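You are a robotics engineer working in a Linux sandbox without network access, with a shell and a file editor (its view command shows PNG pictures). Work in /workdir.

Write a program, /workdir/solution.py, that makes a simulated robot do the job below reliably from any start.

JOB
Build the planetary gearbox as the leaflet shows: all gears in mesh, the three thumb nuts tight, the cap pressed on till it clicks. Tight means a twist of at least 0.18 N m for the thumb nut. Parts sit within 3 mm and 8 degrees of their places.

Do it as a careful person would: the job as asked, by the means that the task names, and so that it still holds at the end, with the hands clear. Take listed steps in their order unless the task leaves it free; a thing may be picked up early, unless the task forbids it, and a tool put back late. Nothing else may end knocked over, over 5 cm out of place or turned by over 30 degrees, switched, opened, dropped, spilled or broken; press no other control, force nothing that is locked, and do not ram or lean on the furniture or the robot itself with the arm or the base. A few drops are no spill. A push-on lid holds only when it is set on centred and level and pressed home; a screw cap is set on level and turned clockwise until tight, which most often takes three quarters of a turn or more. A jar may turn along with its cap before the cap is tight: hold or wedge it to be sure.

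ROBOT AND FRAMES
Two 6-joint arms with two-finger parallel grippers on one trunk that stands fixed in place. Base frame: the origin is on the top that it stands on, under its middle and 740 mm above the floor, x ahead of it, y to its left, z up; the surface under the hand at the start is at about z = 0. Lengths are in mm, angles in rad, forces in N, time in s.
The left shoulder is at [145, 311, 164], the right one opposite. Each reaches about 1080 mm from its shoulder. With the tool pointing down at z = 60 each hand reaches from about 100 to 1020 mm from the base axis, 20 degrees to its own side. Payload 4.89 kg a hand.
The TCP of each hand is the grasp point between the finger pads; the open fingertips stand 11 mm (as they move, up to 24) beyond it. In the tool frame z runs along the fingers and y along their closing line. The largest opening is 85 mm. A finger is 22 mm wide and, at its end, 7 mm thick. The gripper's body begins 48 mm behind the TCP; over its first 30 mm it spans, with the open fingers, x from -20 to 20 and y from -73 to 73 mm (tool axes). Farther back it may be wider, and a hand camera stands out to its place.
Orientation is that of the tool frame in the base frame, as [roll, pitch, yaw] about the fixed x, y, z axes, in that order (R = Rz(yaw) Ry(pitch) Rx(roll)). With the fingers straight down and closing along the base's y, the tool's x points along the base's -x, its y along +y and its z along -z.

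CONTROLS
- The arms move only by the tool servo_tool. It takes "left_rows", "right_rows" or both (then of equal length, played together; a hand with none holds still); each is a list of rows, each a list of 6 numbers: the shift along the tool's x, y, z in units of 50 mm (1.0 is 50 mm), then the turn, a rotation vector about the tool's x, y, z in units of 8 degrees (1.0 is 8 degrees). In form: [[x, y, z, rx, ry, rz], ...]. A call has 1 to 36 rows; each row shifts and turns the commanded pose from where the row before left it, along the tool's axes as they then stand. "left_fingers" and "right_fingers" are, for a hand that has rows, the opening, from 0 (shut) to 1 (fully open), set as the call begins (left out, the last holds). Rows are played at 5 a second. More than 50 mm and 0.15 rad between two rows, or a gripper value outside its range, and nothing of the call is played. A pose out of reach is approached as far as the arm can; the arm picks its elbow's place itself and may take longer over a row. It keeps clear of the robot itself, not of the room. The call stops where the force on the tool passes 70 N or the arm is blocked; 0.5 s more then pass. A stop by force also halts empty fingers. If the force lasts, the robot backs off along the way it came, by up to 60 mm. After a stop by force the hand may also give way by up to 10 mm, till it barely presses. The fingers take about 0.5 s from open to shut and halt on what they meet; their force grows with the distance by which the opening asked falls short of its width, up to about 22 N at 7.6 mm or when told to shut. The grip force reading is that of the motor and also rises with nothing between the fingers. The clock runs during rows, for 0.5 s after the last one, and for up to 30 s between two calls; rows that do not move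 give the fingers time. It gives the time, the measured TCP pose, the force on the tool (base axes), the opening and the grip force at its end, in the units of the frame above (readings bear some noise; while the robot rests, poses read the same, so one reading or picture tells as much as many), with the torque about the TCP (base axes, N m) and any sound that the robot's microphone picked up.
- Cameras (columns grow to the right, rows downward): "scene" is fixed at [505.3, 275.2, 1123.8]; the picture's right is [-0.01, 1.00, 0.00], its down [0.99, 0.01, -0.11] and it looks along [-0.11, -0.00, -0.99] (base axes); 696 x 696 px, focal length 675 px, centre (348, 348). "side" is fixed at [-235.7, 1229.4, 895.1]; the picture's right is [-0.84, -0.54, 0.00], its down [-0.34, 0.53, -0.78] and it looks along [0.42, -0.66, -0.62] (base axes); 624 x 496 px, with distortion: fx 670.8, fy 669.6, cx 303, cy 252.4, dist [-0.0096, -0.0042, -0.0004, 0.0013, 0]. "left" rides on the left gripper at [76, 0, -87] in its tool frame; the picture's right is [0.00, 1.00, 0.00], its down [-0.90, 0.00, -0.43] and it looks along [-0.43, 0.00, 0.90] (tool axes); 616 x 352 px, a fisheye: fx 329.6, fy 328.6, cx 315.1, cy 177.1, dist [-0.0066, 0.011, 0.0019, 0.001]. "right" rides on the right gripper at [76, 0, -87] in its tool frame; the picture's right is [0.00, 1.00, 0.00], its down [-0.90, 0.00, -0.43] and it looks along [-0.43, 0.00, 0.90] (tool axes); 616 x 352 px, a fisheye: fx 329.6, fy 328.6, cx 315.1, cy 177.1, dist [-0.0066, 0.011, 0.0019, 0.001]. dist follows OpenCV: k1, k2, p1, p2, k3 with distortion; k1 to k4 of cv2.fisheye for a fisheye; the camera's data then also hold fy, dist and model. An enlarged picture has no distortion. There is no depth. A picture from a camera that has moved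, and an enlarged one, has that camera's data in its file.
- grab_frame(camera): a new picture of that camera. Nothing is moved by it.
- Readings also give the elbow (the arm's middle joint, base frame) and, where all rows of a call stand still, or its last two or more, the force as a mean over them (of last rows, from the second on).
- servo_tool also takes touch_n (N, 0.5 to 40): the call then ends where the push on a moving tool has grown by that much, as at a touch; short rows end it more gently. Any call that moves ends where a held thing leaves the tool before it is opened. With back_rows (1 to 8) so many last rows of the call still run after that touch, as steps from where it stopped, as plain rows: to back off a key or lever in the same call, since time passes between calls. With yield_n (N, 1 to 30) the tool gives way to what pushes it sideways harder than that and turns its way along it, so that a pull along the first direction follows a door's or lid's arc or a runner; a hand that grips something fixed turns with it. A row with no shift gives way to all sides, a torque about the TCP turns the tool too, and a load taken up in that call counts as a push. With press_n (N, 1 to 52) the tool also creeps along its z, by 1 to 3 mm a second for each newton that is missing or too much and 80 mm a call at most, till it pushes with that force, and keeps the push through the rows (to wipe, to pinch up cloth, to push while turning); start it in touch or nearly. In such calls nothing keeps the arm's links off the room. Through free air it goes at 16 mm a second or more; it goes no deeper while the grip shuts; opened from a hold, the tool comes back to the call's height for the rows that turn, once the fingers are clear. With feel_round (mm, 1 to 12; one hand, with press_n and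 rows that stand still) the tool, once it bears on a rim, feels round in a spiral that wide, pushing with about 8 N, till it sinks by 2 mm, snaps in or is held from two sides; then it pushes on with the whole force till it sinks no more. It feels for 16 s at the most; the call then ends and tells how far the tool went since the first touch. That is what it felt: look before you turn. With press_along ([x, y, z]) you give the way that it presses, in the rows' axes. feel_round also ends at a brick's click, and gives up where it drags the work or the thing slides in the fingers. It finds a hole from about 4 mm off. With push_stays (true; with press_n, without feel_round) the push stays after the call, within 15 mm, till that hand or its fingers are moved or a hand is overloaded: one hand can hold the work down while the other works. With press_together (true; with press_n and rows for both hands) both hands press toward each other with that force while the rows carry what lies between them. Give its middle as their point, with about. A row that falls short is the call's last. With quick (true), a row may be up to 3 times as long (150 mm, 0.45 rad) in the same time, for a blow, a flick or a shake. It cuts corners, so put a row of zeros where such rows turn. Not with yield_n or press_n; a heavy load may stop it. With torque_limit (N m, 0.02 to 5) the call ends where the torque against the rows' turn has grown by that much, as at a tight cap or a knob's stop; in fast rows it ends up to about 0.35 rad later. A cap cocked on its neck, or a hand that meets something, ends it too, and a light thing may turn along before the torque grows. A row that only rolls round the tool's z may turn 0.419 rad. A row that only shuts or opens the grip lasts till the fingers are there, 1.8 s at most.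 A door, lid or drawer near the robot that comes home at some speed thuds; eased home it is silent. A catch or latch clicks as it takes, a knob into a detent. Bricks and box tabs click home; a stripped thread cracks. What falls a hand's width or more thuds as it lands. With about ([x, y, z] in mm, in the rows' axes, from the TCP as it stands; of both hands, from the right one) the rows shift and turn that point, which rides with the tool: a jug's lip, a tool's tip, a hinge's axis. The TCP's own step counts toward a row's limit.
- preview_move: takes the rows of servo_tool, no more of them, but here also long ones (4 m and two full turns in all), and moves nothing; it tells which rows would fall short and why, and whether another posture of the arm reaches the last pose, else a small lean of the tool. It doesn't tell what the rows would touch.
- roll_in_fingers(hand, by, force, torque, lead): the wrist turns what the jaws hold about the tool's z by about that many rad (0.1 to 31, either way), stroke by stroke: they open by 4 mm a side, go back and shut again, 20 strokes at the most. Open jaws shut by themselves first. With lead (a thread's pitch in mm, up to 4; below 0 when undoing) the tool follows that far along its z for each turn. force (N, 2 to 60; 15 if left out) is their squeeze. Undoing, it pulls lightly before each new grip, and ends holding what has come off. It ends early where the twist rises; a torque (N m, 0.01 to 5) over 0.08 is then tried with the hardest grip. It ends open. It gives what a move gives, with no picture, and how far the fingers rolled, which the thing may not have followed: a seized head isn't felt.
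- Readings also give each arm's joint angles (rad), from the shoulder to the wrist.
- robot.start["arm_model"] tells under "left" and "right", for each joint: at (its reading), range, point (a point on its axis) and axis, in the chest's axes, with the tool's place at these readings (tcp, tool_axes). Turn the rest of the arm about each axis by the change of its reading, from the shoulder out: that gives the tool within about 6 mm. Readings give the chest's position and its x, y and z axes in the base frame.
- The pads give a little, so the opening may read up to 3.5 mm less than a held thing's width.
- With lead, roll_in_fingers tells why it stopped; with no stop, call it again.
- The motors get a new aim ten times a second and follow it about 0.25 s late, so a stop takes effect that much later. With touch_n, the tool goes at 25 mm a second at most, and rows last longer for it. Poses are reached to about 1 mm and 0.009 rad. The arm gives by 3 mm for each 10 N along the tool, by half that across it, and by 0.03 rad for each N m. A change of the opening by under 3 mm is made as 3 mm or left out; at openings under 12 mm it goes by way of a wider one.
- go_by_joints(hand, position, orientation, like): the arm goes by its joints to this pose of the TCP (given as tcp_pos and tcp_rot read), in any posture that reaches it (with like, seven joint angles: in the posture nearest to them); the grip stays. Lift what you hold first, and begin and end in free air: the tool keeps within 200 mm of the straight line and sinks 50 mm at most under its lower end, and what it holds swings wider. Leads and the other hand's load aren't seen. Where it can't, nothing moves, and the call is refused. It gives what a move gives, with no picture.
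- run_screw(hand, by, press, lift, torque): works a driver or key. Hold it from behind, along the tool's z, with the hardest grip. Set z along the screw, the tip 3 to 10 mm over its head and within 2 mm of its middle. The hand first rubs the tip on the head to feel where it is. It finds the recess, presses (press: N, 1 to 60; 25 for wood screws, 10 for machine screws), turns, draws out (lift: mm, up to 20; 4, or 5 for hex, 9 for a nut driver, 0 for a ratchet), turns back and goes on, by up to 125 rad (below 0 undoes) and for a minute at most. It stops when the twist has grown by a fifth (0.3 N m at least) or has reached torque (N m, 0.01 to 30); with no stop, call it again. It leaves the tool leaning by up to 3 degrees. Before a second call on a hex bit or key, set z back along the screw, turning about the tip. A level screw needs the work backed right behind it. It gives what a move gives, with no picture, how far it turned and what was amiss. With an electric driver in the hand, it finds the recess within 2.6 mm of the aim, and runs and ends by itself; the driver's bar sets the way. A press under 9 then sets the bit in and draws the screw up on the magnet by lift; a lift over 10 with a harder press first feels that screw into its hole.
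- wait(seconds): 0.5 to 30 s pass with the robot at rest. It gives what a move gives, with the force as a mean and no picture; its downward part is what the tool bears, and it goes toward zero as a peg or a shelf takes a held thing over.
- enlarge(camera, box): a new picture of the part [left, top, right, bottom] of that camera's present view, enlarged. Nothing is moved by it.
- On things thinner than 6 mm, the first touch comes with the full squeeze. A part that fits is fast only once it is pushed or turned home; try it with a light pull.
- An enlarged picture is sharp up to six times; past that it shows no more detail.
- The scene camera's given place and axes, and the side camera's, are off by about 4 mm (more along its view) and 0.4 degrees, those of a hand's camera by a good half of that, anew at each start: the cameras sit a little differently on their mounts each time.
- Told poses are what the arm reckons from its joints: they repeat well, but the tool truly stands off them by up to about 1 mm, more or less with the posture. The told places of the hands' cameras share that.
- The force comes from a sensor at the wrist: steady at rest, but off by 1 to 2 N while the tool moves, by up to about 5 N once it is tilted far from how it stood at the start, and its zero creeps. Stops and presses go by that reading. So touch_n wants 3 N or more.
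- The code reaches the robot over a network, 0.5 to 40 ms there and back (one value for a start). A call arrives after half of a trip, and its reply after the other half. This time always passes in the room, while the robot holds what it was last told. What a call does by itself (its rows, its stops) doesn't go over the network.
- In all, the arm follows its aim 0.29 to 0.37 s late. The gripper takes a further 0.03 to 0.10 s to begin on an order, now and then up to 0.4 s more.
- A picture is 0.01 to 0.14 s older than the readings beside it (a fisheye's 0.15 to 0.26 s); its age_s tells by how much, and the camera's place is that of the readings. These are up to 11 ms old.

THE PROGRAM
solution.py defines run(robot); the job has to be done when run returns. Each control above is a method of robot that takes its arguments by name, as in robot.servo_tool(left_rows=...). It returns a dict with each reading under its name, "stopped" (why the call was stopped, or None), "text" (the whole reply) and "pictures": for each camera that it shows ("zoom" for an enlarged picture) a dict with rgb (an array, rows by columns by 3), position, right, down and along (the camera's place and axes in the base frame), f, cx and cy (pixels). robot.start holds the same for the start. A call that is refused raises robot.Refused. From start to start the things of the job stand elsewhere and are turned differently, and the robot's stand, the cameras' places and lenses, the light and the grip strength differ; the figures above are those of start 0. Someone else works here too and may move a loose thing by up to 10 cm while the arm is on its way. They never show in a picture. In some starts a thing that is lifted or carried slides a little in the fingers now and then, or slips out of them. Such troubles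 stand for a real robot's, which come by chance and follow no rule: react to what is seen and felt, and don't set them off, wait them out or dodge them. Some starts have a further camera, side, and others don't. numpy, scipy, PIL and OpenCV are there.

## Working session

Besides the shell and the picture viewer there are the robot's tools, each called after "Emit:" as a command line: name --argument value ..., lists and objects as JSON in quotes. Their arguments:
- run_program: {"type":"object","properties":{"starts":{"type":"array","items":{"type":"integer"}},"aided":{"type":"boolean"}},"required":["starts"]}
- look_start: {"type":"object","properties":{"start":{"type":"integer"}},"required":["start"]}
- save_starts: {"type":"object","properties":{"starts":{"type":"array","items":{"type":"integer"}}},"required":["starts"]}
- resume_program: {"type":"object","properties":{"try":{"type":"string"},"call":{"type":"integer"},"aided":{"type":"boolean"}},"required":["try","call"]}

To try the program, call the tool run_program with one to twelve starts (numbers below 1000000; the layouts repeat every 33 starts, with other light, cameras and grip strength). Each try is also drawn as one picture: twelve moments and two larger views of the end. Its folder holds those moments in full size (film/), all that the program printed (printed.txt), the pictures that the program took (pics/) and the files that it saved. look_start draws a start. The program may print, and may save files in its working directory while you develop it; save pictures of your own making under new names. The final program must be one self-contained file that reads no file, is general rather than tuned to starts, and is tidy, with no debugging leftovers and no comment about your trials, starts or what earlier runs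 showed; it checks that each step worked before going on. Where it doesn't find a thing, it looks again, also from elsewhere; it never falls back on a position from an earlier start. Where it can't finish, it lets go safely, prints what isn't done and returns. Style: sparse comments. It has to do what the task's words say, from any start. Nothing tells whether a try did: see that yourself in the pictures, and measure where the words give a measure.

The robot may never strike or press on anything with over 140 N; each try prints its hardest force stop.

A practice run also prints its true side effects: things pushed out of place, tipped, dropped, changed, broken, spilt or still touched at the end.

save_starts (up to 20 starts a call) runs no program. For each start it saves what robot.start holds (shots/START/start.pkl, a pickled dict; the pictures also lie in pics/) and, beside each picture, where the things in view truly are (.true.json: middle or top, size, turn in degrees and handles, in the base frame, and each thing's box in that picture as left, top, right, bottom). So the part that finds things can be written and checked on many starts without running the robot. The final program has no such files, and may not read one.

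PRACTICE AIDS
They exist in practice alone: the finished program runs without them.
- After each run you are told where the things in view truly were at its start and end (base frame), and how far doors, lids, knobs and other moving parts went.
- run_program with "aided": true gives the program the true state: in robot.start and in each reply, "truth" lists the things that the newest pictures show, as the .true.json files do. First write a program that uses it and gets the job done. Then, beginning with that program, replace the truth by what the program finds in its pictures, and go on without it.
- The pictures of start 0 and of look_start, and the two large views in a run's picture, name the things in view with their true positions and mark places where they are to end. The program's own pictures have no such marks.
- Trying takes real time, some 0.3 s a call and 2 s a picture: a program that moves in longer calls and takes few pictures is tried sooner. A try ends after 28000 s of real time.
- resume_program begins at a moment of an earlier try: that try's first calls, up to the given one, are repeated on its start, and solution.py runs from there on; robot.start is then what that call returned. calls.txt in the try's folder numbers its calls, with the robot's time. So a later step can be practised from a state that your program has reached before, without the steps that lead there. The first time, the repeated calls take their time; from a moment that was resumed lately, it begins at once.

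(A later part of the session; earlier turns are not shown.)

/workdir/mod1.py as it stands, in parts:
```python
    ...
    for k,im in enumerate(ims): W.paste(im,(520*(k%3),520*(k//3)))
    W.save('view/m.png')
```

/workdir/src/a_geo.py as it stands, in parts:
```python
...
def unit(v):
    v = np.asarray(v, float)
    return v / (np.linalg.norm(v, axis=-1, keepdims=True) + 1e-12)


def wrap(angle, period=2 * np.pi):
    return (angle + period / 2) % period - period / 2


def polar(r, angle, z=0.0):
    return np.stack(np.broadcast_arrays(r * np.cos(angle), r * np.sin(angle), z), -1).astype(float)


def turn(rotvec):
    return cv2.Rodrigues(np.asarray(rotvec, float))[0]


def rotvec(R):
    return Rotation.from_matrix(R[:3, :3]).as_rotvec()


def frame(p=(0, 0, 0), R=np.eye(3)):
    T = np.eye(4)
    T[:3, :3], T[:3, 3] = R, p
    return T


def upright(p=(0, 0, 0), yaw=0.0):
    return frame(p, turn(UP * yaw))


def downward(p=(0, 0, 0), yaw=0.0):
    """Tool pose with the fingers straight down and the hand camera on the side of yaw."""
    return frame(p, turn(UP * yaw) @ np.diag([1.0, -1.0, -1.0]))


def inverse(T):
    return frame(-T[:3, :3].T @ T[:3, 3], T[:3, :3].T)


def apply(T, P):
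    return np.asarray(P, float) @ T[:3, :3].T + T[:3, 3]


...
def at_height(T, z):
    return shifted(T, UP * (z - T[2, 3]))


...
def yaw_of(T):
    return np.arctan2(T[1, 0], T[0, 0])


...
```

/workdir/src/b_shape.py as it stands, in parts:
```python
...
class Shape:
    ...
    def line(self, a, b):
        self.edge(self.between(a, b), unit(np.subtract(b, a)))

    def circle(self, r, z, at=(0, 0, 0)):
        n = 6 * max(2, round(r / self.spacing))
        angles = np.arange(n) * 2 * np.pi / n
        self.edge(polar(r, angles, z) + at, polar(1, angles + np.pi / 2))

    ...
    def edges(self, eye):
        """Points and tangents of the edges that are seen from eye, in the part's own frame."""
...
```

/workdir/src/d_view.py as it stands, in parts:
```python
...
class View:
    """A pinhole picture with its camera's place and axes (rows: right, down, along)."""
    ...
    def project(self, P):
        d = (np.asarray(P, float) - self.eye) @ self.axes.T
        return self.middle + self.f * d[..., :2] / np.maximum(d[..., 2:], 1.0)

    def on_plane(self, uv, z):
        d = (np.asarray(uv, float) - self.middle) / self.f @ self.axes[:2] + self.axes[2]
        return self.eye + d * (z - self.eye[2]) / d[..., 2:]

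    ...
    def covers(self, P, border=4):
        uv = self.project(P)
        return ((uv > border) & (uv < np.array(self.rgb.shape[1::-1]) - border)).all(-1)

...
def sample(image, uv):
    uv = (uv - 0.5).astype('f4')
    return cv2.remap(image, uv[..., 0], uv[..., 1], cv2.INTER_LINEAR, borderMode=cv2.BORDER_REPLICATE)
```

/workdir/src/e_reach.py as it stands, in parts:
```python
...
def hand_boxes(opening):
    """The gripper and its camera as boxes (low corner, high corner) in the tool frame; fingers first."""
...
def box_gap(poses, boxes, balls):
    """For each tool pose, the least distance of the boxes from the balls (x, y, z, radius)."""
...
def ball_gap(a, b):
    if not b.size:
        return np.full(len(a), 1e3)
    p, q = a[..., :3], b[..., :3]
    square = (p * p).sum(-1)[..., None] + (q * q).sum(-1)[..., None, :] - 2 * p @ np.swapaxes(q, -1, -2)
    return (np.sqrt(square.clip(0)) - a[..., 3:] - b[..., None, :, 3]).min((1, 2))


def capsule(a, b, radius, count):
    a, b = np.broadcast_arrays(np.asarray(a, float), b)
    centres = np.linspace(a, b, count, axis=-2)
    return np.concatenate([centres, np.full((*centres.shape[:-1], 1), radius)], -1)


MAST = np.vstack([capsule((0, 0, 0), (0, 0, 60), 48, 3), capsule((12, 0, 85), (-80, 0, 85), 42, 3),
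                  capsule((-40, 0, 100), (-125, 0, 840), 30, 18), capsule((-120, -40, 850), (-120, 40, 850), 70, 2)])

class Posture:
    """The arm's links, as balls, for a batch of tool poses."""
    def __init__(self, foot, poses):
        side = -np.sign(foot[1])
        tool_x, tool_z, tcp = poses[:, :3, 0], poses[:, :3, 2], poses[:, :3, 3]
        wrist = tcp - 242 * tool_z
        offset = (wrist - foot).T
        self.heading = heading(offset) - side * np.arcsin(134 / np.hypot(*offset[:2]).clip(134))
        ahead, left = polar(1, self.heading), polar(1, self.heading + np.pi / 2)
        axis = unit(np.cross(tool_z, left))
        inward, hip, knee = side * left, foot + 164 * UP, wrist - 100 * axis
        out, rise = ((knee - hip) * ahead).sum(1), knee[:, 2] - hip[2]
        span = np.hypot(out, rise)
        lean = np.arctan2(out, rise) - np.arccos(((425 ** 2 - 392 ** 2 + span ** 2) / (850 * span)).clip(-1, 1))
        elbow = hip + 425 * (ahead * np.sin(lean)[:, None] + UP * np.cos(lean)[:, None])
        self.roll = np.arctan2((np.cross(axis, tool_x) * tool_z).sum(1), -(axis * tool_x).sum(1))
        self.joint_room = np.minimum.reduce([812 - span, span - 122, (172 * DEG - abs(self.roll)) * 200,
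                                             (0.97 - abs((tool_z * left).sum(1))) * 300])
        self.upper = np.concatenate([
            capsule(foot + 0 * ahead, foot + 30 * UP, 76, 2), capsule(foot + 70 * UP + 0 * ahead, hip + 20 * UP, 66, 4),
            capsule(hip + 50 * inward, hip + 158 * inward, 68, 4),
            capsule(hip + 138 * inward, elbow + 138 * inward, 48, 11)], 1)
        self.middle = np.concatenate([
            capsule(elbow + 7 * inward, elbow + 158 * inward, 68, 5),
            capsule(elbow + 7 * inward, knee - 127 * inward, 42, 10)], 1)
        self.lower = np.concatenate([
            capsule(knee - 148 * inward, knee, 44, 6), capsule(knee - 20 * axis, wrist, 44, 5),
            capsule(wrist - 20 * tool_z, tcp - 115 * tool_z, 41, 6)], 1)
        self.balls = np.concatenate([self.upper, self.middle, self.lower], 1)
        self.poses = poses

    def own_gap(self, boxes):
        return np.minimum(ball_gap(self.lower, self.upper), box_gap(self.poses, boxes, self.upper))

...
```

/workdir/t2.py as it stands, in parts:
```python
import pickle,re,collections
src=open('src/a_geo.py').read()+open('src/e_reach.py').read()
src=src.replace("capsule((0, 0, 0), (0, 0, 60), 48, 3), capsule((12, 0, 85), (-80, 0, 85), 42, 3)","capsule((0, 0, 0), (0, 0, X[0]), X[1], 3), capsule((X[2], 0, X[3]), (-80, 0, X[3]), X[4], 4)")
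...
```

```bash
cd /workdir && python3 - <<'EOF'
s=open('src/e_reach.py').read()
s=s.replace("capsule((0, 0, 0), (0, 0, 60), 48, 3), capsule((12, 0, 85), (-80, 0, 85), 42, 3)","capsule((0, 0, 0), (0, 0, 25), 56, 2), capsule((0, 0, 94), (-80, 0, 94), 28, 4)")
s=s.replace("capsule((-40, 0, 100), (-125, 0, 840), 30, 18)","capsule((-30, 0, 100), (-115, 0, 840), 25, 24)")
s=s.replace("hip + 20 * UP, 66, 4","hip + 18 * UP, 73, 4").replace("hip + 158 * inward, 68, 4","hip + 148 * inward, 72, 4").replace("inward, 48, 11","inward, 57, 11")
s=s.replace("ball_gap(self.lower, self.upper), box_gap(self.poses, boxes, self.upper))","ball_gap(self.lower, self.upper) - 20, box_gap(self.poses, boxes, self.upper) - 7)")
open('src/e_reach.py','w').write(s)
EOF
cat > src/f_arm.py <<'EOF'


# ---------------------------------------------------------------- one arm

class Trouble(Exception):
    """A step did not work as planned."""


def eased(count):
    t = np.arange(1, count + 1) / count
    return t - 0.6 * np.sin(2 * np.pi * t) / (2 * np.pi)


def straight(a, b, step=28.0, pace=eased):
    shift, spin = b[:3, 3] - a[:3, 3], rotvec(b[:3, :3] @ a[:3, :3].T)
    count = int(max(np.linalg.norm(shift) / step, np.linalg.norm(spin) / 0.09)) + 1
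    return [frame(a[:3, 3] + t * shift, turn(t * spin) @ a[:3, :3]) for t in pace(count)]


def even(count):
    return np.arange(1, count + 1) / count


def lean_of(T):
    """The shortest turn that takes a downward tool to the slant of T."""
    axis = np.cross(-UP, T[:3, 2])
    return unit(axis) * np.arctan2(np.linalg.norm(axis), -T[2, 2])


class Arm:
    def __init__(self, robot, name):
        self.robot, self.name = robot, name
        self.foot = np.array(robot.start['arm_model'][name]['point'][0]) * [1, 1, 0]
        self.side = np.sign(self.foot[1])
        self.read(robot.start)
        self.goal, self.agreed, self.opening = self.pose, 3, 85.0
        self.lens = robot.start['pictures'][name]
        self.camera_place = apply(inverse(self.pose), self.lens['position'])
        self.camera_axes = View(self.lens).axes @ self.pose[:3, :3]
        self.mount, self.calibrated = np.zeros(6), False
        self.load, self.hold = None, np.eye(4)

    def read(self, reply):
        def get(key):
            return reply[f'{self.name}_{key}']
        self.pose = frame(get('tcp_pos'), Rotation.from_euler('xyz', get('tcp_rot')).as_matrix())
        self.width, self.force, self.torque = get('width'), np.array(get('force')), np.array(get('ft_torque'))
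        self.stopped, self.text = reply['stopped'], reply['text']

    def posture(self, poses=None):
        return Posture(self.foot, np.reshape(self.pose if poses is None else poses, (-1, 4, 4)))

    def rows(self, path):
        steps = [inverse(a) @ b for a, b in itertools.pairwise([self.goal, *path])]
        return {f'{self.name}_rows': [np.r_[s[:3, 3] / 50, rotvec(s) / (8 * DEG)].tolist() for s in steps]}

    def can_follow(self, path):
        reply = self.robot.preview_move(**self.rows(path[::-1][::len(path) // 36 + 1][::-1]))
        return 'fall short' not in reply['text']

    def play(self, path, opening=None, rest=0, **options):
        """Follows the poses; tells whether it got to the end."""
        path = [*path, *[path[-1]] * rest]
        if opening is not None:
            self.opening = opening
            options[f'{self.name}_fingers'] = opening / 85
        for first in range(0, len(path), 36):
            part = path[first:first + 36]
            self.read(self.robot.servo_tool(**self.rows(part), **options))
            log('  play', self.name, len(part), options, self.pose[:3, 3], 'err', self.pose[:3, 3] - part[-1][:3, 3], 'F', self.force, 'w', self.width, self.stopped or '', extra(self.text))  # dev
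            if self.stopped:
                self.goal = self.nearest_on([self.goal, *part])
                break
            self.goal = part[-1]
        self.follow_reading()
        return not self.stopped

    def nearest_on(self, path):
        poses = [T for a, b in itertools.pairwise(path) for T in straight(a, b, 0.25, even)]
        return min(poses, key=lambda T: np.linalg.norm((T - self.pose) * [40, 40, 40, 1]))

    def follow_reading(self):
        """Rows count from the commanded pose, which is not told: estimate it from the readings."""
        shift, spin = self.pose[:3, 3] - self.goal[:3, 3], rotvec(self.pose[:3, :3] @ self.goal[:3, :3].T)
        if np.linalg.norm(self.force) < 4:
            astray = np.linalg.norm(shift) > 3 or np.linalg.norm(spin) > 1.5 * DEG
            self.agreed = 1 if astray else min(self.agreed + 1, 8)
            self.goal = frame(self.goal[:3, 3] + shift / self.agreed, turn(spin / self.agreed) @ self.goal[:3, :3])
        if self.load:
            self.load.pose = self.pose @ self.hold

    def move(self, target, step=28.0, **options):
        return self.play(straight(self.goal, target, step, even if step < 10 else eased), **options)

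    def sweep(self, a, b):
        """A straight move on which the last joint turns evenly, and so never crosses its end."""
        leans = lean_of(a), lean_of(b)
        yaws = np.array([yaw_of(turn(-lean) @ T[:3, :3]) for lean, T in zip(leans, (a, b))])
        rolls = wrap(yaws - np.pi - self.posture([a, b]).heading)
        count = int(np.linalg.norm(b[:3, 3] - a[:3, 3]) / 30) + 1
        while True:
            t = np.r_[0, eased(count)]
            places = a[:3, 3] + np.outer(t, b[:3, 3] - a[:3, 3])
            slants = [frame(p, turn(leans[0] + k * (leans[1] - leans[0]))) for p, k in zip(places, t)]
            yaws = np.pi + self.posture(slants @ downward()).heading + rolls[0] + t * (rolls[1] - rolls[0])
            path = np.array([T @ downward(yaw=yaw) for T, yaw in zip(slants, yaws)])
            fastest = np.linalg.norm(np.diff(path[:, :3, :3], axis=0), axis=(1, 2)).max() / np.sqrt(2)
            if fastest < 0.145 or count > 150:
                return list(path[1:])
            count = int(count * fastest / 0.14) + 1

    def look(self, point, radius):
        """An enlarged picture of what lies within radius of the point."""
        ray = self.camera_axes @ (apply(inverse(self.pose), point) - self.camera_place)
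        off_axis = np.arctan2(np.hypot(*ray[:2]), ray[2])
        half = self.lens['f'] * np.arctan(radius / np.linalg.norm(ray))
        return self.picture([self.lens['cx'], self.lens['cy']] + self.lens['f'] * off_axis * unit(ray[:2]), half)

    def look_round(self):
        return self.picture([self.lens['cx'], self.lens['cy'] - 110], 270)

    def picture(self, middle, half):
        picture = enlarged(self.robot, self.name, middle, half)
        tool = frame(self.pose[:3, 3], turn(rotvec(View(picture).axes.T @ self.camera_axes)))
        view = View(picture, *self.camera_at(tool, self.mount))
        view.tool = tool
        view.screens.append(functools.partial(boxes_hide, hand_boxes(self.width), inverse(tool)))
        return view

    def camera_at(self, tool, mount):
        return apply(tool, self.camera_place + mount[:3]), self.camera_axes @ turn(mount[3:] * DEG) @ tool[:3, :3].T


def enlarged(robot, camera, middle, half):
    rows, columns = robot.start['pictures'][camera]['rgb'].shape[:2]
    half = np.clip(half, 10, columns / 2 - 1)
    u, v = np.clip(middle, [half + 1, 6], [columns - half - 1, rows - 6])
    tall = min(0.8 * half, v - 1, rows - v - 1)
    box = [float(side) for side in (u - half, v - tall, u + half, v + tall)]
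    return robot.enlarge(camera=camera, box=box)['pictures']['zoom']


def boxes_hide(boxes, to_tool, P, eye):
    P, eye = apply(to_tool, P), apply(to_tool, eye)
    ray = (P - eye)[:, None]
    with np.errstate(divide='ignore', invalid='ignore'):
        a, b = (boxes[:, 0] - 0.8 - eye) / ray, (boxes[:, 1] + 0.8 - eye) / ray
    enter, leave = np.minimum(a, b).max(2), np.maximum(a, b).min(2)
    return ((enter < leave) & (enter > 0) & (enter < 1)).any(1)
EOF
cat > src/z_dev.py <<'EOF'


import sys, time, pickle, os
np.set_printoptions(precision=2, suppress=True, linewidth=220)
_LOG = []
def log(*a):
    if not _LOG: _LOG.extend([sys.stdout if os.environ.get('OFFLINE') else open('log.txt', 'w'), time.time()])
    print('%5.0f' % (time.time() - _LOG[1]), *[round(float(x), 2) if isinstance(x, (float, np.floating)) else x for x in a], file=_LOG[0], flush=True)
def extra(text):
    return ' | '.join(l for l in text.split('\n') if not l.startswith(('left_', 'right_', 'chest')))[:420]
_KEEP = [0]
def keep(name, view, **k):
    if os.environ.get('OFFLINE'): return
    _KEEP[0] += 1
    with open('views.pkl', 'ab') as f:
        pickle.dump(dict(k, n=_KEEP[0], name=name, jpg=cv2.imencode('.png', view.rgb)[1].tobytes(), eye=view.eye, axes=view.axes, f=view.f, middle=view.middle, tool=getattr(view, 'tool', None)), f)
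    return _KEEP[0]
EOF
cat > build.py <<'EOF'
import glob,sys,re
final='final' in sys.argv
s=''.join(open(f).read() for f in sorted(glob.glob('/workdir/src/*.py')) if not (final and 'z_dev' in f))
if final: s=''.join(l for l in s.splitlines(True) if not l.rstrip().endswith('# dev'))
for a in sys.argv[1:]:
    if a.endswith('.py'): s+='\n\n'+open(a).read()
compile(s,'solution.py','exec')
open('/workdir/solution.py','w').write(s); print(len(s.splitlines()),'lines')
EOF
cat > probe.py <<'EOF'
def run(robot):
    arms=[Arm(robot,n) for n in ('left','right')]
    for a in arms:
        a.move(at_height(a.goal,420))
    for a in sorted(arms,key=lambda a:-a.side*a.pose[1,3]):
        a.play(a.sweep(a.goal,downward((560,520*a.side,420),a.side*300*DEG)),rest=2)
    sc=robot.start['pictures']['scene']; r,c=sc['rgb'].shape[:2]
    keep('scene',View(enlarged(robot,'scene',(c/2,r/2),c)))
    for a in arms:
        keep(a.name,a.look_round())
        for x,y,yaw in ((620,130,200),(300,160,60),(560,450,180)):
            a.play(a.sweep(a.goal,downward((x,y*a.side,420),a.side*yaw*DEG)),rest=2)
            keep(a.name,a.look_round())
EOF
python3 build.py probe.py; df -h /workdir | tail -1
```

```text
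645 lines
/dev/vda        252G  2.0G   80G   3% /
```

Emit:
run_program --starts '[0,5,6,8,10,22,26,29]'

```text
start 0: the program ran to its end; ended at 50 s after 19 calls; force stops 0; side effects: none; picture: runs/010_start0/film.png
truly, at the start (base frame, mm): gearbox base middle [307.0, 279.0, 54.0], turned -91.0 degrees; ring gear middle [224.0, 482.0, 12.0], turned -71.0 degrees; ring gear middle [160.0, 670.0, 12.0], turned 177.0 degrees; output carrier middle [455.0, 352.0, 24.0], turned -24.0 degrees; middle carrier middle [638.0, 72.0, 20.0], turned 86.0 degrees; planet gear middle [470.0, -8.0, 9.0], turned 37.0 degrees; planet gear middle [192.0, 209.0, 9.0], turned 7.0 degrees; planet gear middle [177.0, 295.0, 9.0], turned 50.0 degrees; planet gear middle [485.0, 160.0, 9.0], turned -180.0 degrees; planet gear middle [496.0, 93.0, 9.0], turned 148.0 degrees; planet gear middle [478.0, 252.0, 9.0], turned -109.0 degrees; sun gear middle [138.0, -66.0, 28.0], turned 55.0 degrees; gearbox lid middle [392.0, 495.0, 8.0], turned 171.0 degrees; ball bearing middle [356.0, 609.0, 4.0], turned -177.0 degrees; ball bearing middle [439.0, 605.0, 4.0], turned 7.0 degrees; gearbox crank middle [99.0, 161.0, 16.0], turned -12.0 degrees
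truly, at the end (base frame, mm): gearbox base middle [307.0, 279.0, 54.0], turned -91.0 degrees; ring gear middle [224.0, 482.0, 12.0], turned -71.0 degrees; ring gear middle [160.0, 670.0, 12.0], turned 177.0 degrees; output carrier middle [455.0, 352.0, 24.0], turned -24.0 degrees; middle carrier middle [638.0, 72.0, 20.0], turned 86.0 degrees; planet gear middle [470.0, -8.0, 9.0], turned 37.0 degrees; planet gear middle [192.0, 209.0, 9.0], turned 7.0 degrees; planet gear middle [177.0, 295.0, 9.0], turned 50.0 degrees; planet gear middle [485.0, 160.0, 9.0], turned -180.0 degrees; planet gear middle [496.0, 93.0, 9.0], turned 148.0 degrees; planet gear middle [478.0, 252.0, 9.0], turned -109.0 degrees; sun gear middle [138.0, -66.0, 28.0], turned 55.0 degrees; gearbox lid middle [392.0, 495.0, 8.0], turned 171.0 degrees; ball bearing middle [356.0, 609.0, 4.0], turned -177.0 degrees; ball bearing middle [439.0, 605.0, 4.0], turned 7.0 degrees; gearbox crank middle [99.0, 161.0, 16.0], turned -12.0 degrees

start 5: the program ran to its end; ended at 51 s after 19 calls; force stops 0; side effects: none; picture: runs/010_start5/film.png
truly, at the start (base frame, mm): gearbox base middle [270.0, 50.0, 54.0], turned -90.0 degrees; ring gear middle [199.0, 220.0, 12.0], turned 26.0 degrees; ring gear middle [258.0, 408.0, 12.0], turned -32.0 degrees; output carrier middle [118.0, 67.0, 24.0], turned -94.0 degrees; middle carrier middle [324.0, -237.0, 20.0], turned -89.0 degrees; planet gear middle [327.0, -312.0, 9.0], turned -12.0 degrees; planet gear middle [89.0, -18.0, 9.0], turned 149.0 degrees; planet gear middle [265.0, -330.0, 9.0], turned 40.0 degrees; planet gear middle [385.0, 114.0, 9.0], turned -67.0 degrees; planet gear middle [161.0, -77.0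, 9.0], turned -77.0 degrees; planet gear middle [193.0, -198.0, 9.0], turned 130.0 degrees; sun gear middle [285.0, -427.0, 28.0], turned 77.0 degrees; gearbox lid middle [375.0, 263.0, 8.0], turned 0.0 degrees; ball bearing middle [513.0, 469.0, 4.0], turned 6.0 degrees; ball bearing middle [489.0, 407.0, 4.0], turned 28.0 degrees; gearbox crank middle [275.0, -69.0, 16.0], turned -163.0 degrees
truly, at the end (base frame, mm): gearbox base middle [270.0, 50.0, 54.0], turned -90.0 degrees; ring gear middle [199.0, 220.0, 12.0], turned 26.0 degrees; ring gear middle [258.0, 408.0, 12.0], turned -32.0 degrees; output carrier middle [118.0, 67.0, 24.0], turned -94.0 degrees; middle carrier middle [324.0, -237.0, 20.0], turned -89.0 degrees; planet gear middle [327.0, -312.0, 9.0], turned -12.0 degrees; planet gear middle [89.0, -18.0, 9.0], turned 149.0 degrees; planet gear middle [265.0, -330.0, 9.0], turned 40.0 degrees; planet gear middle [385.0, 114.0, 9.0], turned -67.0 degrees; planet gear middle [161.0, -77.0, 9.0], turned -77.0 degrees; planet gear middle [193.0, -198.0, 9.0], turned 130.0 degrees; sun gear middle [285.0, -427.0, 28.0], turned 77.0 degrees; gearbox lid middle [375.0, 263.0, 8.0], turned 0.0 degrees; ball bearing middle [513.0, 469.0, 4.0], turned 6.0 degrees; ball bearing middle [489.0, 407.0, 4.0], turned 28.0 degrees; gearbox crank middle [275.0, -69.0, 16.0], turned -163.0 degrees

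start 6: the program ran to its end; ended at 51 s after 19 calls; force stops 0; side effects: none; picture: runs/010_start6/film.png
truly, at the start (base frame, mm): gearbox base middle [312.0, -97.0, 54.0], turned 94.0 degrees; ring gear middle [143.0, 33.0, 12.0], turned -3.0 degrees; ring gear middle [620.0, 226.0, 12.0], turned -97.0 degrees; output carrier middle [396.0, -296.0, 24.0], turned 176.0 degrees; middle carrier middle [404.0, -579.0, 20.0], turned 107.0 degrees; planet gear middle [173.0, -104.0, 9.0], turned -119.0 degrees; planet gear middle [364.0, -381.0, 9.0], turned 8.0 degrees; planet gear middle [225.0, -230.0, 9.0], turned -138.0 degrees; planet gear middle [445.0, -414.0, 9.0], turned 92.0 degrees; planet gear middle [297.0, -390.0, 9.0], turned -60.0 degrees; planet gear middle [540.0, -453.0, 9.0], turned -118.0 degrees; sun gear middle [302.0, -272.0, 28.0], turned 112.0 degrees; gearbox lid middle [354.0, 93.0, 8.0], turned -43.0 degrees; ball bearing middle [244.0, 280.0, 4.0], turned -161.0 degrees; ball bearing middle [265.0, 221.0, 4.0], turned -95.0 degrees; gearbox crank middle [471.0, -358.0, 16.0], turned -175.0 degrees
truly, at the end (base frame, mm): gearbox base middle [312.0, -97.0, 54.0], turned 94.0 degrees; ring gear middle [143.0, 33.0, 12.0], turned -3.0 degrees; ring gear middle [620.0, 226.0, 12.0], turned -97.0 degrees; output carrier middle [396.0, -296.0, 24.0], turned 176.0 degrees; middle carrier middle [404.0, -579.0, 20.0], turned 107.0 degrees; planet gear middle [173.0, -104.0, 9.0], turned -119.0 degrees; planet gear middle [364.0, -381.0, 9.0], turned 8.0 degrees; planet gear middle [225.0, -230.0, 9.0], turned -138.0 degrees; planet gear middle [445.0, -414.0, 9.0], turned 92.0 degrees; planet gear middle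 [297.0, -390.0, 9.0], turned -60.0 degrees; planet gear middle [540.0, -453.0, 9.0], turned -118.0 degrees; sun gear middle [302.0, -272.0, 28.0], turned 112.0 degrees; gearbox lid middle [354.0, 93.0, 8.0], turned -43.0 degrees; ball bearing middle [244.0, 280.0, 4.0], turned -161.0 degrees; ball bearing middle [265.0, 221.0, 4.0], turned -95.0 degrees; gearbox crank middle [471.0, -358.0, 16.0], turned -175.0 degrees

start 8: the program ran to its end; ended at 51 s after 19 calls; force stops 0; side effects: none; picture: runs/010_start8/film.png
truly, at the start (base frame, mm): gearbox base middle [216.0, -38.0, 54.0], turned -85.0 degrees; ring gear middle [192.0, 135.0, 12.0], turned -90.0 degrees; ring gear middle [0.0, 228.0, 12.0], turned 173.0 degrees; output carrier middle [213.0, -333.0, 24.0], turned 94.0 degrees; middle carrier middle [332.0, -286.0, 20.0], turned -107.0 degrees; planet gear middle [186.0, -205.0, 9.0], turned -5.0 degrees; planet gear middle [287.0, -513.0, 9.0], turned -82.0 degrees; planet gear middle [218.0, -459.0, 9.0], turned -98.0 degrees; planet gear middle [64.0, 102.0, 9.0], turned 153.0 degrees; planet gear middle [251.0, -156.0, 9.0], turned -123.0 degrees; planet gear middle [55.0, -166.0, 9.0], turned 63.0 degrees; sun gear middle [408.0, -175.0, 28.0], turned -137.0 degrees; gearbox lid middle [366.0, 185.0, 8.0], turned -5.0 degrees; ball bearing middle [319.0, 366.0, 4.0], turned -120.0 degrees; ball bearing middle [435.0, 325.0, 4.0], turned 140.0 degrees; gearbox crank middle [99.0, -297.0, 16.0], turned -38.0 degrees
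truly, at the end (base frame, mm): gearbox base middle [216.0, -38.0, 54.0], turned -85.0 degrees; ring gear middle [192.0, 135.0, 12.0], turned -90.0 degrees; ring gear middle [0.0, 228.0, 12.0], turned 173.0 degrees; output carrier middle [213.0, -333.0, 24.0], turned 94.0 degrees; middle carrier middle [332.0, -286.0, 20.0], turned -107.0 degrees; planet gear middle [186.0, -205.0, 9.0], turned -5.0 degrees; planet gear middle [287.0, -513.0, 9.0], turned -82.0 degrees; planet gear middle [218.0, -459.0, 9.0], turned -98.0 degrees; planet gear middle [64.0, 102.0, 9.0], turned 153.0 degrees; planet gear middle [251.0, -156.0, 9.0], turned -123.0 degrees; planet gear middle [55.0, -166.0, 9.0], turned 63.0 degrees; sun gear middle [408.0, -175.0, 28.0], turned -137.0 degrees; gearbox lid middle [366.0, 185.0, 8.0], turned -5.0 degrees; ball bearing middle [319.0, 366.0, 4.0], turned -120.0 degrees; ball bearing middle [435.0, 325.0, 4.0], turned 140.0 degrees; gearbox crank middle [99.0, -297.0, 16.0], turned -38.0 degrees

start 10: the program ran to its end; ended at 52 s after 19 calls; force stops 0; side effects: none; picture: runs/010_start10/film.png
truly, at the start (base frame, mm): gearbox base middle [320.0, 298.0, 54.0], turned -91.0 degrees; ring gear middle [292.0, 485.0, 12.0], turned -90.0 degrees; ring gear middle [127.0, 640.0, 12.0], turned 29.0 degrees; output carrier middle [165.0, 277.0, 24.0], turned -140.0 degrees; middle carrier middle [346.0, -139.0, 20.0], turned -173.0 degrees; planet gear middle [433.0, 7.0, 9.0], turned -9.0 degrees; planet gear middle [274.0, 156.0, 9.0], turned 92.0 degrees; planet gear middle [64.0, -68.0, 9.0], turned -146.0 degrees; planet gear middle [295.0, 79.0, 9.0], turned -146.0 degrees; planet gear middle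 [206.0, -155.0, 9.0], turned 170.0 degrees; planet gear middle [201.0, 146.0, 9.0], turned -16.0 degrees; sun gear middle [552.0, -50.0, 28.0], turned -176.0 degrees; gearbox lid middle [448.0, 521.0, 8.0], turned -30.0 degrees; ball bearing middle [181.0, 444.0, 4.0], turned -19.0 degrees; ball bearing middle [405.0, 684.0, 4.0], turned 120.0 degrees; gearbox crank middle [446.0, 207.0, 16.0], turned -34.0 degrees
truly, at the end (base frame, mm): gearbox base middle [320.0, 298.0, 54.0], turned -91.0 degrees; ring gear middle [292.0, 485.0, 12.0], turned -90.0 degrees; ring gear middle [127.0, 640.0, 12.0], turned 29.0 degrees; output carrier middle [165.0, 277.0, 24.0], turned -140.0 degrees; middle carrier middle [346.0, -139.0, 20.0], turned -173.0 degrees; planet gear middle [433.0, 7.0, 9.0], turned -9.0 degrees; planet gear middle [274.0, 156.0, 9.0], turned 92.0 degrees; planet gear middle [64.0, -68.0, 9.0], turned -146.0 degrees; planet gear middle [295.0, 79.0, 9.0], turned -146.0 degrees; planet gear middle [206.0, -155.0, 9.0], turned 170.0 degrees; planet gear middle [201.0, 146.0, 9.0], turned -16.0 degrees; sun gear middle [552.0, -50.0, 28.0], turned -176.0 degrees; gearbox lid middle [448.0, 521.0, 8.0], turned -30.0 degrees; ball bearing middle [181.0, 444.0, 4.0], turned -19.0 degrees; ball bearing middle [405.0, 684.0, 4.0], turned 120.0 degrees; gearbox crank middle [446.0, 207.0, 16.0], turned -34.0 degrees

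start 22: the program ran to its end; ended at 51 s after 19 calls; force stops 0; side effects: none; picture: runs/010_start22/film.png
truly, at the start (base frame, mm): gearbox base middle [254.0, 73.0, 54.0], turned 89.0 degrees; ring gear middle [161.0, 234.0, 12.0], turned -175.0 degrees; ring gear middle [272.0, 416.0, 12.0], turned -123.0 degrees; output carrier middle [327.0, -171.0, 24.0], turned 170.0 degrees; middle carrier middle [277.0, -337.0, 20.0], turned 33.0 degrees; planet gear middle [161.0, -292.0, 9.0], turned -159.0 degrees; planet gear middle [116.0, 41.0, 9.0], turned -5.0 degrees; planet gear middle [193.0, -169.0, 9.0], turned -41.0 degrees; planet gear middle [23.0, -181.0, 9.0], turned -20.0 degrees; planet gear middle [406.0, -98.0, 9.0], turned 38.0 degrees; planet gear middle [161.0, -43.0, 9.0], turned -69.0 degrees; sun gear middle [262.0, -233.0, 28.0], turned -47.0 degrees; gearbox lid middle [403.0, 241.0, 8.0], turned -180.0 degrees; ball bearing middle [507.0, 416.0, 4.0], turned 93.0 degrees; ball bearing middle [435.0, 422.0, 4.0], turned 59.0 degrees; gearbox crank middle [478.0, -237.0, 16.0], turned -96.0 degrees
truly, at the end (base frame, mm): gearbox base middle [254.0, 73.0, 54.0], turned 89.0 degrees; ring gear middle [161.0, 234.0, 12.0], turned -175.0 degrees; ring gear middle [272.0, 416.0, 12.0], turned -123.0 degrees; output carrier middle [327.0, -171.0, 24.0], turned 170.0 degrees; middle carrier middle [277.0, -337.0, 20.0], turned 33.0 degrees; planet gear middle [161.0, -292.0, 9.0], turned -159.0 degrees; planet gear middle [116.0, 41.0, 9.0], turned -5.0 degrees; planet gear middle [193.0, -169.0, 9.0], turned -41.0 degrees; planet gear middle [23.0, -181.0, 9.0], turned -20.0 degrees; planet gear middle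 [406.0, -98.0, 9.0], turned 38.0 degrees; planet gear middle [161.0, -43.0, 9.0], turned -69.0 degrees; sun gear middle [262.0, -233.0, 28.0], turned -47.0 degrees; gearbox lid middle [403.0, 241.0, 8.0], turned -180.0 degrees; ball bearing middle [507.0, 416.0, 4.0], turned 93.0 degrees; ball bearing middle [435.0, 422.0, 4.0], turned 59.0 degrees; gearbox crank middle [478.0, -237.0, 16.0], turned -96.0 degrees

start 26: the program ran to its end; ended at 52 s after 19 calls; force stops 0; side effects: none; picture: runs/010_start26/film.png
truly, at the start (base frame, mm): gearbox base middle [320.0, -100.0, 54.0], turned -90.0 degrees; ring gear middle [282.0, 81.0, 12.0], turned -84.0 degrees; ring gear middle [221.0, 264.0, 12.0], turned -89.0 degrees; output carrier middle [407.0, -224.0, 24.0], turned 7.0 degrees; middle carrier middle [488.0, -54.0, 20.0], turned 68.0 degrees; planet gear middle [330.0, -361.0, 9.0], turned -113.0 degrees; planet gear middle [550.0, -470.0, 9.0], turned -1.0 degrees; planet gear middle [362.0, -450.0, 9.0], turned -120.0 degrees; planet gear middle [93.0, -295.0, 9.0], turned 13.0 degrees; planet gear middle [226.0, -429.0, 9.0], turned 125.0 degrees; planet gear middle [204.0, -511.0, 9.0], turned 174.0 degrees; sun gear middle [502.0, -264.0, 28.0], turned -37.0 degrees; gearbox lid middle [447.0, 117.0, 8.0], turned -27.0 degrees; ball bearing middle [415.0, 311.0, 4.0], turned 136.0 degrees; ball bearing middle [631.0, 206.0, 4.0], turned 73.0 degrees; gearbox crank middle [100.0, -539.0, 16.0], turned 12.0 degrees
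truly, at the end (base frame, mm): gearbox base middle [320.0, -100.0, 54.0], turned -90.0 degrees; ring gear middle [282.0, 81.0, 12.0], turned -84.0 degrees; ring gear middle [221.0, 264.0, 12.0], turned -89.0 degrees; output carrier middle [407.0, -224.0, 24.0], turned 7.0 degrees; middle carrier middle [488.0, -54.0, 20.0], turned 68.0 degrees; planet gear middle [330.0, -361.0, 9.0], turned -113.0 degrees; planet gear middle [550.0, -470.0, 9.0], turned -1.0 degrees; planet gear middle [362.0, -450.0, 9.0], turned -120.0 degrees; planet gear middle [93.0, -295.0, 9.0], turned 13.0 degrees; planet gear middle [226.0, -429.0, 9.0], turned 125.0 degrees; planet gear middle [204.0, -511.0, 9.0], turned 174.0 degrees; sun gear middle [502.0, -264.0, 28.0], turned -37.0 degrees; gearbox lid middle [447.0, 117.0, 8.0], turned -27.0 degrees; ball bearing middle [415.0, 311.0, 4.0], turned 136.0 degrees; ball bearing middle [631.0, 206.0, 4.0], turned 73.0 degrees; gearbox crank middle [100.0, -539.0, 16.0], turned 12.0 degrees

start 29: the program ran to its end; ended at 51 s after 19 calls; force stops 0; side effects: none; picture: runs/010_start29/film.png
truly, at the start (base frame, mm): gearbox base middle [274.0, 9.0, 54.0], turned -168.0 degrees; ring gear middle [292.0, 185.0, 12.0], turned -90.0 degrees; ring gear middle [234.0, 364.0, 12.0], turned -4.0 degrees; output carrier middle [476.0, -214.0, 24.0], turned 13.0 degrees; middle carrier middle [435.0, -348.0, 20.0], turned 120.0 degrees; planet gear middle [284.0, -313.0, 9.0], turned 81.0 degrees; planet gear middle [242.0, -381.0, 9.0], turned 65.0 degrees; planet gear middle [346.0, -266.0, 9.0], turned 60.0 degrees; planet gear middle [490.0, 29.0, 9.0], turned 42.0 degrees; planet gear middle [81.0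, -180.0, 9.0], turned 136.0 degrees; planet gear middle [134.0, -84.0, 9.0], turned -14.0 degrees; sun gear middle [390.0, -477.0, 28.0], turned -99.0 degrees; gearbox lid middle [479.0, 170.0, 8.0], turned -22.0 degrees; ball bearing middle [102.0, 98.0, 4.0], turned -33.0 degrees; ball bearing middle [360.0, 326.0, 4.0], turned 72.0 degrees; gearbox crank middle [317.0, -185.0, 16.0], turned 103.0 degrees
truly, at the end (base frame, mm): gearbox base middle [274.0, 9.0, 54.0], turned -168.0 degrees; ring gear middle [292.0, 185.0, 12.0], turned -90.0 degrees; ring gear middle [234.0, 364.0, 12.0], turned -4.0 degrees; output carrier middle [476.0, -214.0, 24.0], turned 13.0 degrees; middle carrier middle [435.0, -348.0, 20.0], turned 120.0 degrees; planet gear middle [284.0, -313.0, 9.0], turned 81.0 degrees; planet gear middle [242.0, -381.0, 9.0], turned 65.0 degrees; planet gear middle [346.0, -266.0, 9.0], turned 60.0 degrees; planet gear middle [490.0, 29.0, 9.0], turned 42.0 degrees; planet gear middle [81.0, -180.0, 9.0], turned 136.0 degrees; planet gear middle [134.0, -84.0, 9.0], turned -14.0 degrees; sun gear middle [390.0, -477.0, 28.0], turned -99.0 degrees; gearbox lid middle [479.0, 170.0, 8.0], turned -22.0 degrees; ball bearing middle [102.0, 98.0, 4.0], turned -33.0 degrees; ball bearing middle [360.0, 326.0, 4.0], turned 72.0 degrees; gearbox crank middle [317.0, -185.0, 16.0], turned 103.0 degrees
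```

```bash
cd /workdir
cat > off.py <<'EOF'
import os,glob,json
os.environ['OFFLINE']='1'
exec(''.join(open(f).read() for f in sorted(glob.glob('/workdir/src/*.py'))))
from PIL import Image, ImageDraw
def records(run):
    out=[]
    with open(glob.glob(f'/workdir/runs/{run}/views.pkl')[0],'rb') as f:
        while True:
            try: out.append(pickle.load(f))
            except Exception: return out
def mkview(d):
    v=View(dict(rgb=cv2.imdecode(np.frombuffer(d['jpg'],'u1'),1),f=d['f'],cx=d['middle'][0],cy=d['middle'][1]),d['eye'],d['axes']); v.tool=d['tool']; v.d=d; v.name=d['name']
    return v
def views(run): return [mkview(d) for d in records(run)]
NAMES={'gearbox base':('base',(0,-5.3)),'ring gear':('ring',(0,-6.75)),'output carrier':('output carrier',(0,7.5)),'middle carrier':('middle carrier',(0,7.5)),'planet gear':('planet',(0,0)),'sun gear':('sun',(0,0)),'gearbox lid':('lid',(0,-6.75)),'ball bearing':('bearing',(0,0)),'gearbox crank':('crank',(-16,0))}
def truth(s):
    th={}
    for f in glob.glob(f'/workdir/shots/{s%33}/pics/*.true.json'):
        for t in json.load(open(f))['things']:
            k,o=NAMES[t['name']]; th[k,tuple(t['centre'])]=(k,upright((*t['centre'][:2],t['foot_top_z'][0]),t['yaw']*DEG)@frame((*o,0)))
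    return list(th.values())
def show(ims,cols=4,size=None,out='view/m.png',labels=None):
    ims=[Image.fromarray(np.asarray(i)) if not isinstance(i,Image.Image) else i for i in ims]
    if size: ims=[i.resize((int(i.width*size/max(i.size)),int(i.height*size/max(i.size))),Image.LANCZOS) for i in ims]
    w=max(i.width for i in ims);h=max(i.height for i in ims); cols=min(cols,len(ims))
    W=Image.new('RGB',(w*cols,h*((len(ims)+cols-1)//cols)))
    for k,i in enumerate(ims):
        i=i.convert('RGB')
        if labels: ImageDraw.Draw(i).text((3,3),str(labels[k]),fill='magenta',font_size=15,stroke_width=1,stroke_fill='black')
        W.paste(i,(w*(k%cols),h*(k//cols)))
    W.save('/workdir/'+out)
def overlay(v,*items):
    im=v.rgb.copy()
    for kind,T in items:
        for u in v.project(apply(T,v.edges(SHAPES[kind],T)[0])): cv2.circle(im,(int(u[0]*8-4),int(u[1]*8-4)),10,(0,255,255),-1,cv2.LINE_AA,3)
    return im
EOF
python3 -c "
from off import *
V=views('010_start26'); show([v.rgb for v in V],3,500)"; head -20 runs/010_start26/log.txt | cut -c1-200
```

```text
    0   play left 4 {} [559.2  39.5 420. ] err [-0.3 -0.3  0. ] F [ 0.  -0.4  0. ] w 85.2  clock: 1.5 | left joints allow a turn about the tool's z of: [3.491, -2.618] | head pan, tilt: [-0.272, 1.143
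    2   play right 5 {} [ 340.4 -748.1  420.2] err [-0.1  0.4  0.2] F [-0.2 -0.3 -0.7] w 85.2  clock: 3.3 | right joints allow a turn about the tool's z of: [4.189, -1.745] | head pan, tilt: [-0.272, 
    7   play right 26 {} [ 559.4 -520.1  419.8] err [-0.6 -0.1 -0.2] F [-0.6 -0.7  0.2] w 85.2  clock: 9.2 | right joints allow a turn about the tool's z of: [1.396, -4.538] | head pan, tilt: [-0.272,
   13   play left 27 {} [560.3 519.4 420.4] err [ 0.3 -0.6  0.4] F [ 0.1 -1.   0.4] w 85.2  clock: 15.3 | left joints allow a turn about the tool's z of: [4.538, -1.396] | head pan, tilt: [-0.272, 1.1
   24   play left 23 {} [619.8 129.7 420.1] err [-0.2 -0.3  0.1] F [ 0.2  0.4 -0.2] w 85.2  clock: 20.8 | left joints allow a turn about the tool's z of: [3.665, -2.443] | head pan, tilt: [-0.272, 1.1
   33   play left 30 {} [300.1 159.7 420.6] err [ 0.1 -0.3  0.6] F [0.3 0.2 0.2] w 85.2  clock: 27.6 | left joints allow a turn about the tool's z of: [1.396, -4.712] | head pan, tilt: [-0.272, 1.143]
   41   play left 26 {} [559.8 449.7 420.1] err [-0.2 -0.3  0.1] F [0.2 0.  0.5] w 85.2  clock: 33.5 | left joints allow a turn about the tool's z of: [2.618, -3.316] | head pan, tilt: [-0.272, 1.143]
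   51   play right 23 {} [ 619.6 -129.7  419.1] err [-0.4  0.3 -0.9] F [-0.2 -0.6  0.2] w 85.2  clock: 39.0 | right joints allow a turn about the tool's z of: [2.443, -3.665] | head pan, tilt: [-0.272
   60   play right 30 {} [ 299.2 -160.   419.4] err [-0.8  0.  -0.6] F [ 0.1 -0.3  0. ] w 85.2  clock: 45.8 | right joints allow a turn about the tool's z of: [4.712, -1.396] | head pan, tilt: [-0.272
   67   play right 26 {} [ 558.7 -449.7  419.4] err [-1.3  0.3 -0.6] F [-0.2 -0.1  0.1] w 85.2  clock: 51.8 | right joints allow a turn about the tool's z of: [3.316, -2.618] | head pan, tilt: [-0.272
```

View /workdir/view/m.png

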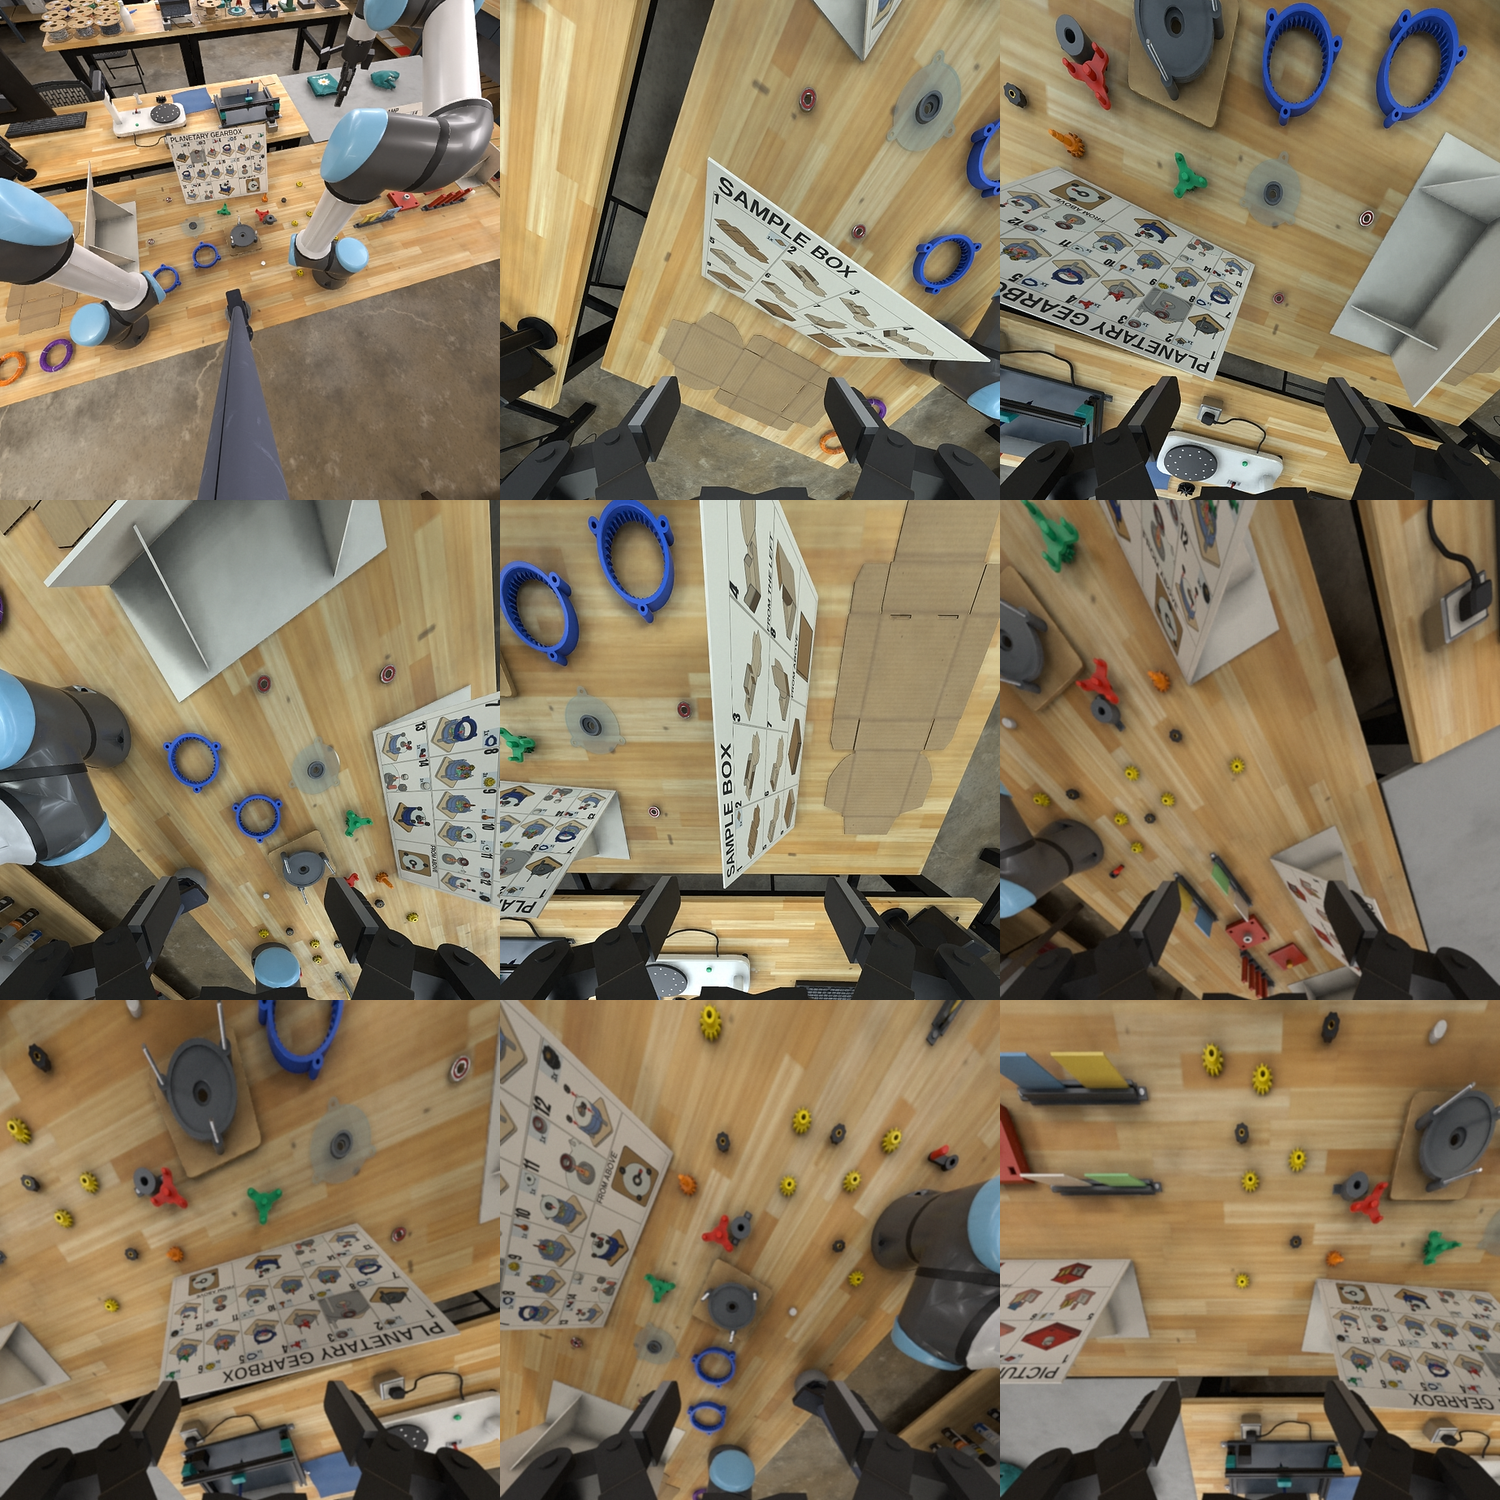

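```bash
cd /workdir && python3 -c "
from off import *
V=views('010_start26')
def tri(*obs):
    A=0;b=0
    for k,u,v in obs:
        w=V[k]; d=unit(w.on_plane(np.array([u%500,v%500])*616/500,0)-w.eye); M=np.eye(3)-np.outer(d,d); A=A+M; b=b+M@w.eye
    return np.linalg.solve(A,b)
print(tri((1,708,157),(4,725,887),(2,1413,404)), tri((1,990,361),(3,45,582)), tri((1,702,276),(4,796,820)), tri((2,1213,379),(4,541,915)), V[3].on_plane(np.array([181,200.])*616/500,0))
print([(round(v.f),v.middle) for v in V[:2]])
"
```

```text
[666.41 410.72 265.75] [256.18 409.99 272.12] [675.24 581.1  -70.29] [728.22 112.19 257.41] [260.89 373.24   0.  ]
[(282, array([348., 348.])), (251, array([307.8, 425.4]))]
```

```bash
cd /workdir && cat > t.py <<'EOF'
from off import *
import collections
S=collections.defaultdict(list)
PT={'planet':polar(10,np.arange(6.),10),'sun':polar(9,np.arange(6.),14),'output carrier':polar(11,np.arange(6.),30),'middle carrier':polar(11,np.arange(6.),24),'ring':polar(51,np.arange(6.),22),'base':polar(32,np.arange(6.),43),'lid':polar(40,np.arange(6.),5),'bearing':polar(10,np.arange(6.),8)}
refs=[]
for s in (0,5,6,8,10,22,26,29):
    for v in views(f'010_start{s}'):
        L=np.log(cv2.GaussianBlur(v.rgb.astype('f4'),(0,0),.8)+8); F=np.dstack([L[...,0]-L[...,1],L[...,1]-L[...,2],L[...,1]])
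        g=np.stack(np.meshgrid(np.arange(100,560,12.),np.arange(-500,500,12.),[0.]),-1).reshape(-1,3)
        g=g[v.covers(g)]; f=sample(F,v.project(g)[None])[0]; f=f[(f[:,0]>.02)&(f[:,1]>.25)]
        ref=np.median(f,0); refs.append(ref)
        a=F.reshape(-1,3)[::397]-ref; S['all'].append(a)
        for k,T in truth(s):
            if k in PT and v.covers(apply(T,PT[k])).all() and unit(v.eye-T[:3,3])[2]>.8: S[k].append(sample(F,v.project(apply(T,PT[k]))[None])[0]-ref)
print(np.percentile(refs,[0,10,50,90,100],axis=0))
C={'all':'gray','planet':'yellow','sun':'orange','output carrier':'red','middle carrier':'green','ring':'blue','base':'white','lid':'cyan','bearing':'magenta'}
ims=[Image.new('RGB',(800,800)) for i in range(2)]
for im,(a,b) in zip(ims,((0,1),(2,1))):
    d=ImageDraw.Draw(im)
    for t in np.arange(-2,2,.5): d.line([400+t*200,0,400+t*200,800],fill=(40,40,40)); d.line([0,400+t*200,800,400+t*200],fill=(40,40,40)); d.text((402+t*200,0),str(t)); d.text((0,400-t*200),str(t))
    for k in C:
        for p in np.vstack(S[k]): d.rectangle([400+p[a]*200,400-p[b]*200,400+p[a]*200+(k!='all'),400-p[b]*200+(k!='all')],fill=C[k])
show(ims)
EOF
python3 t.py
```

```text
[[0.14 0.33 4.77]
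 [0.16 0.35 4.86]
 [0.2  0.37 5.02]
 [0.23 0.4  5.15]
 [0.33 0.47 5.21]]
```

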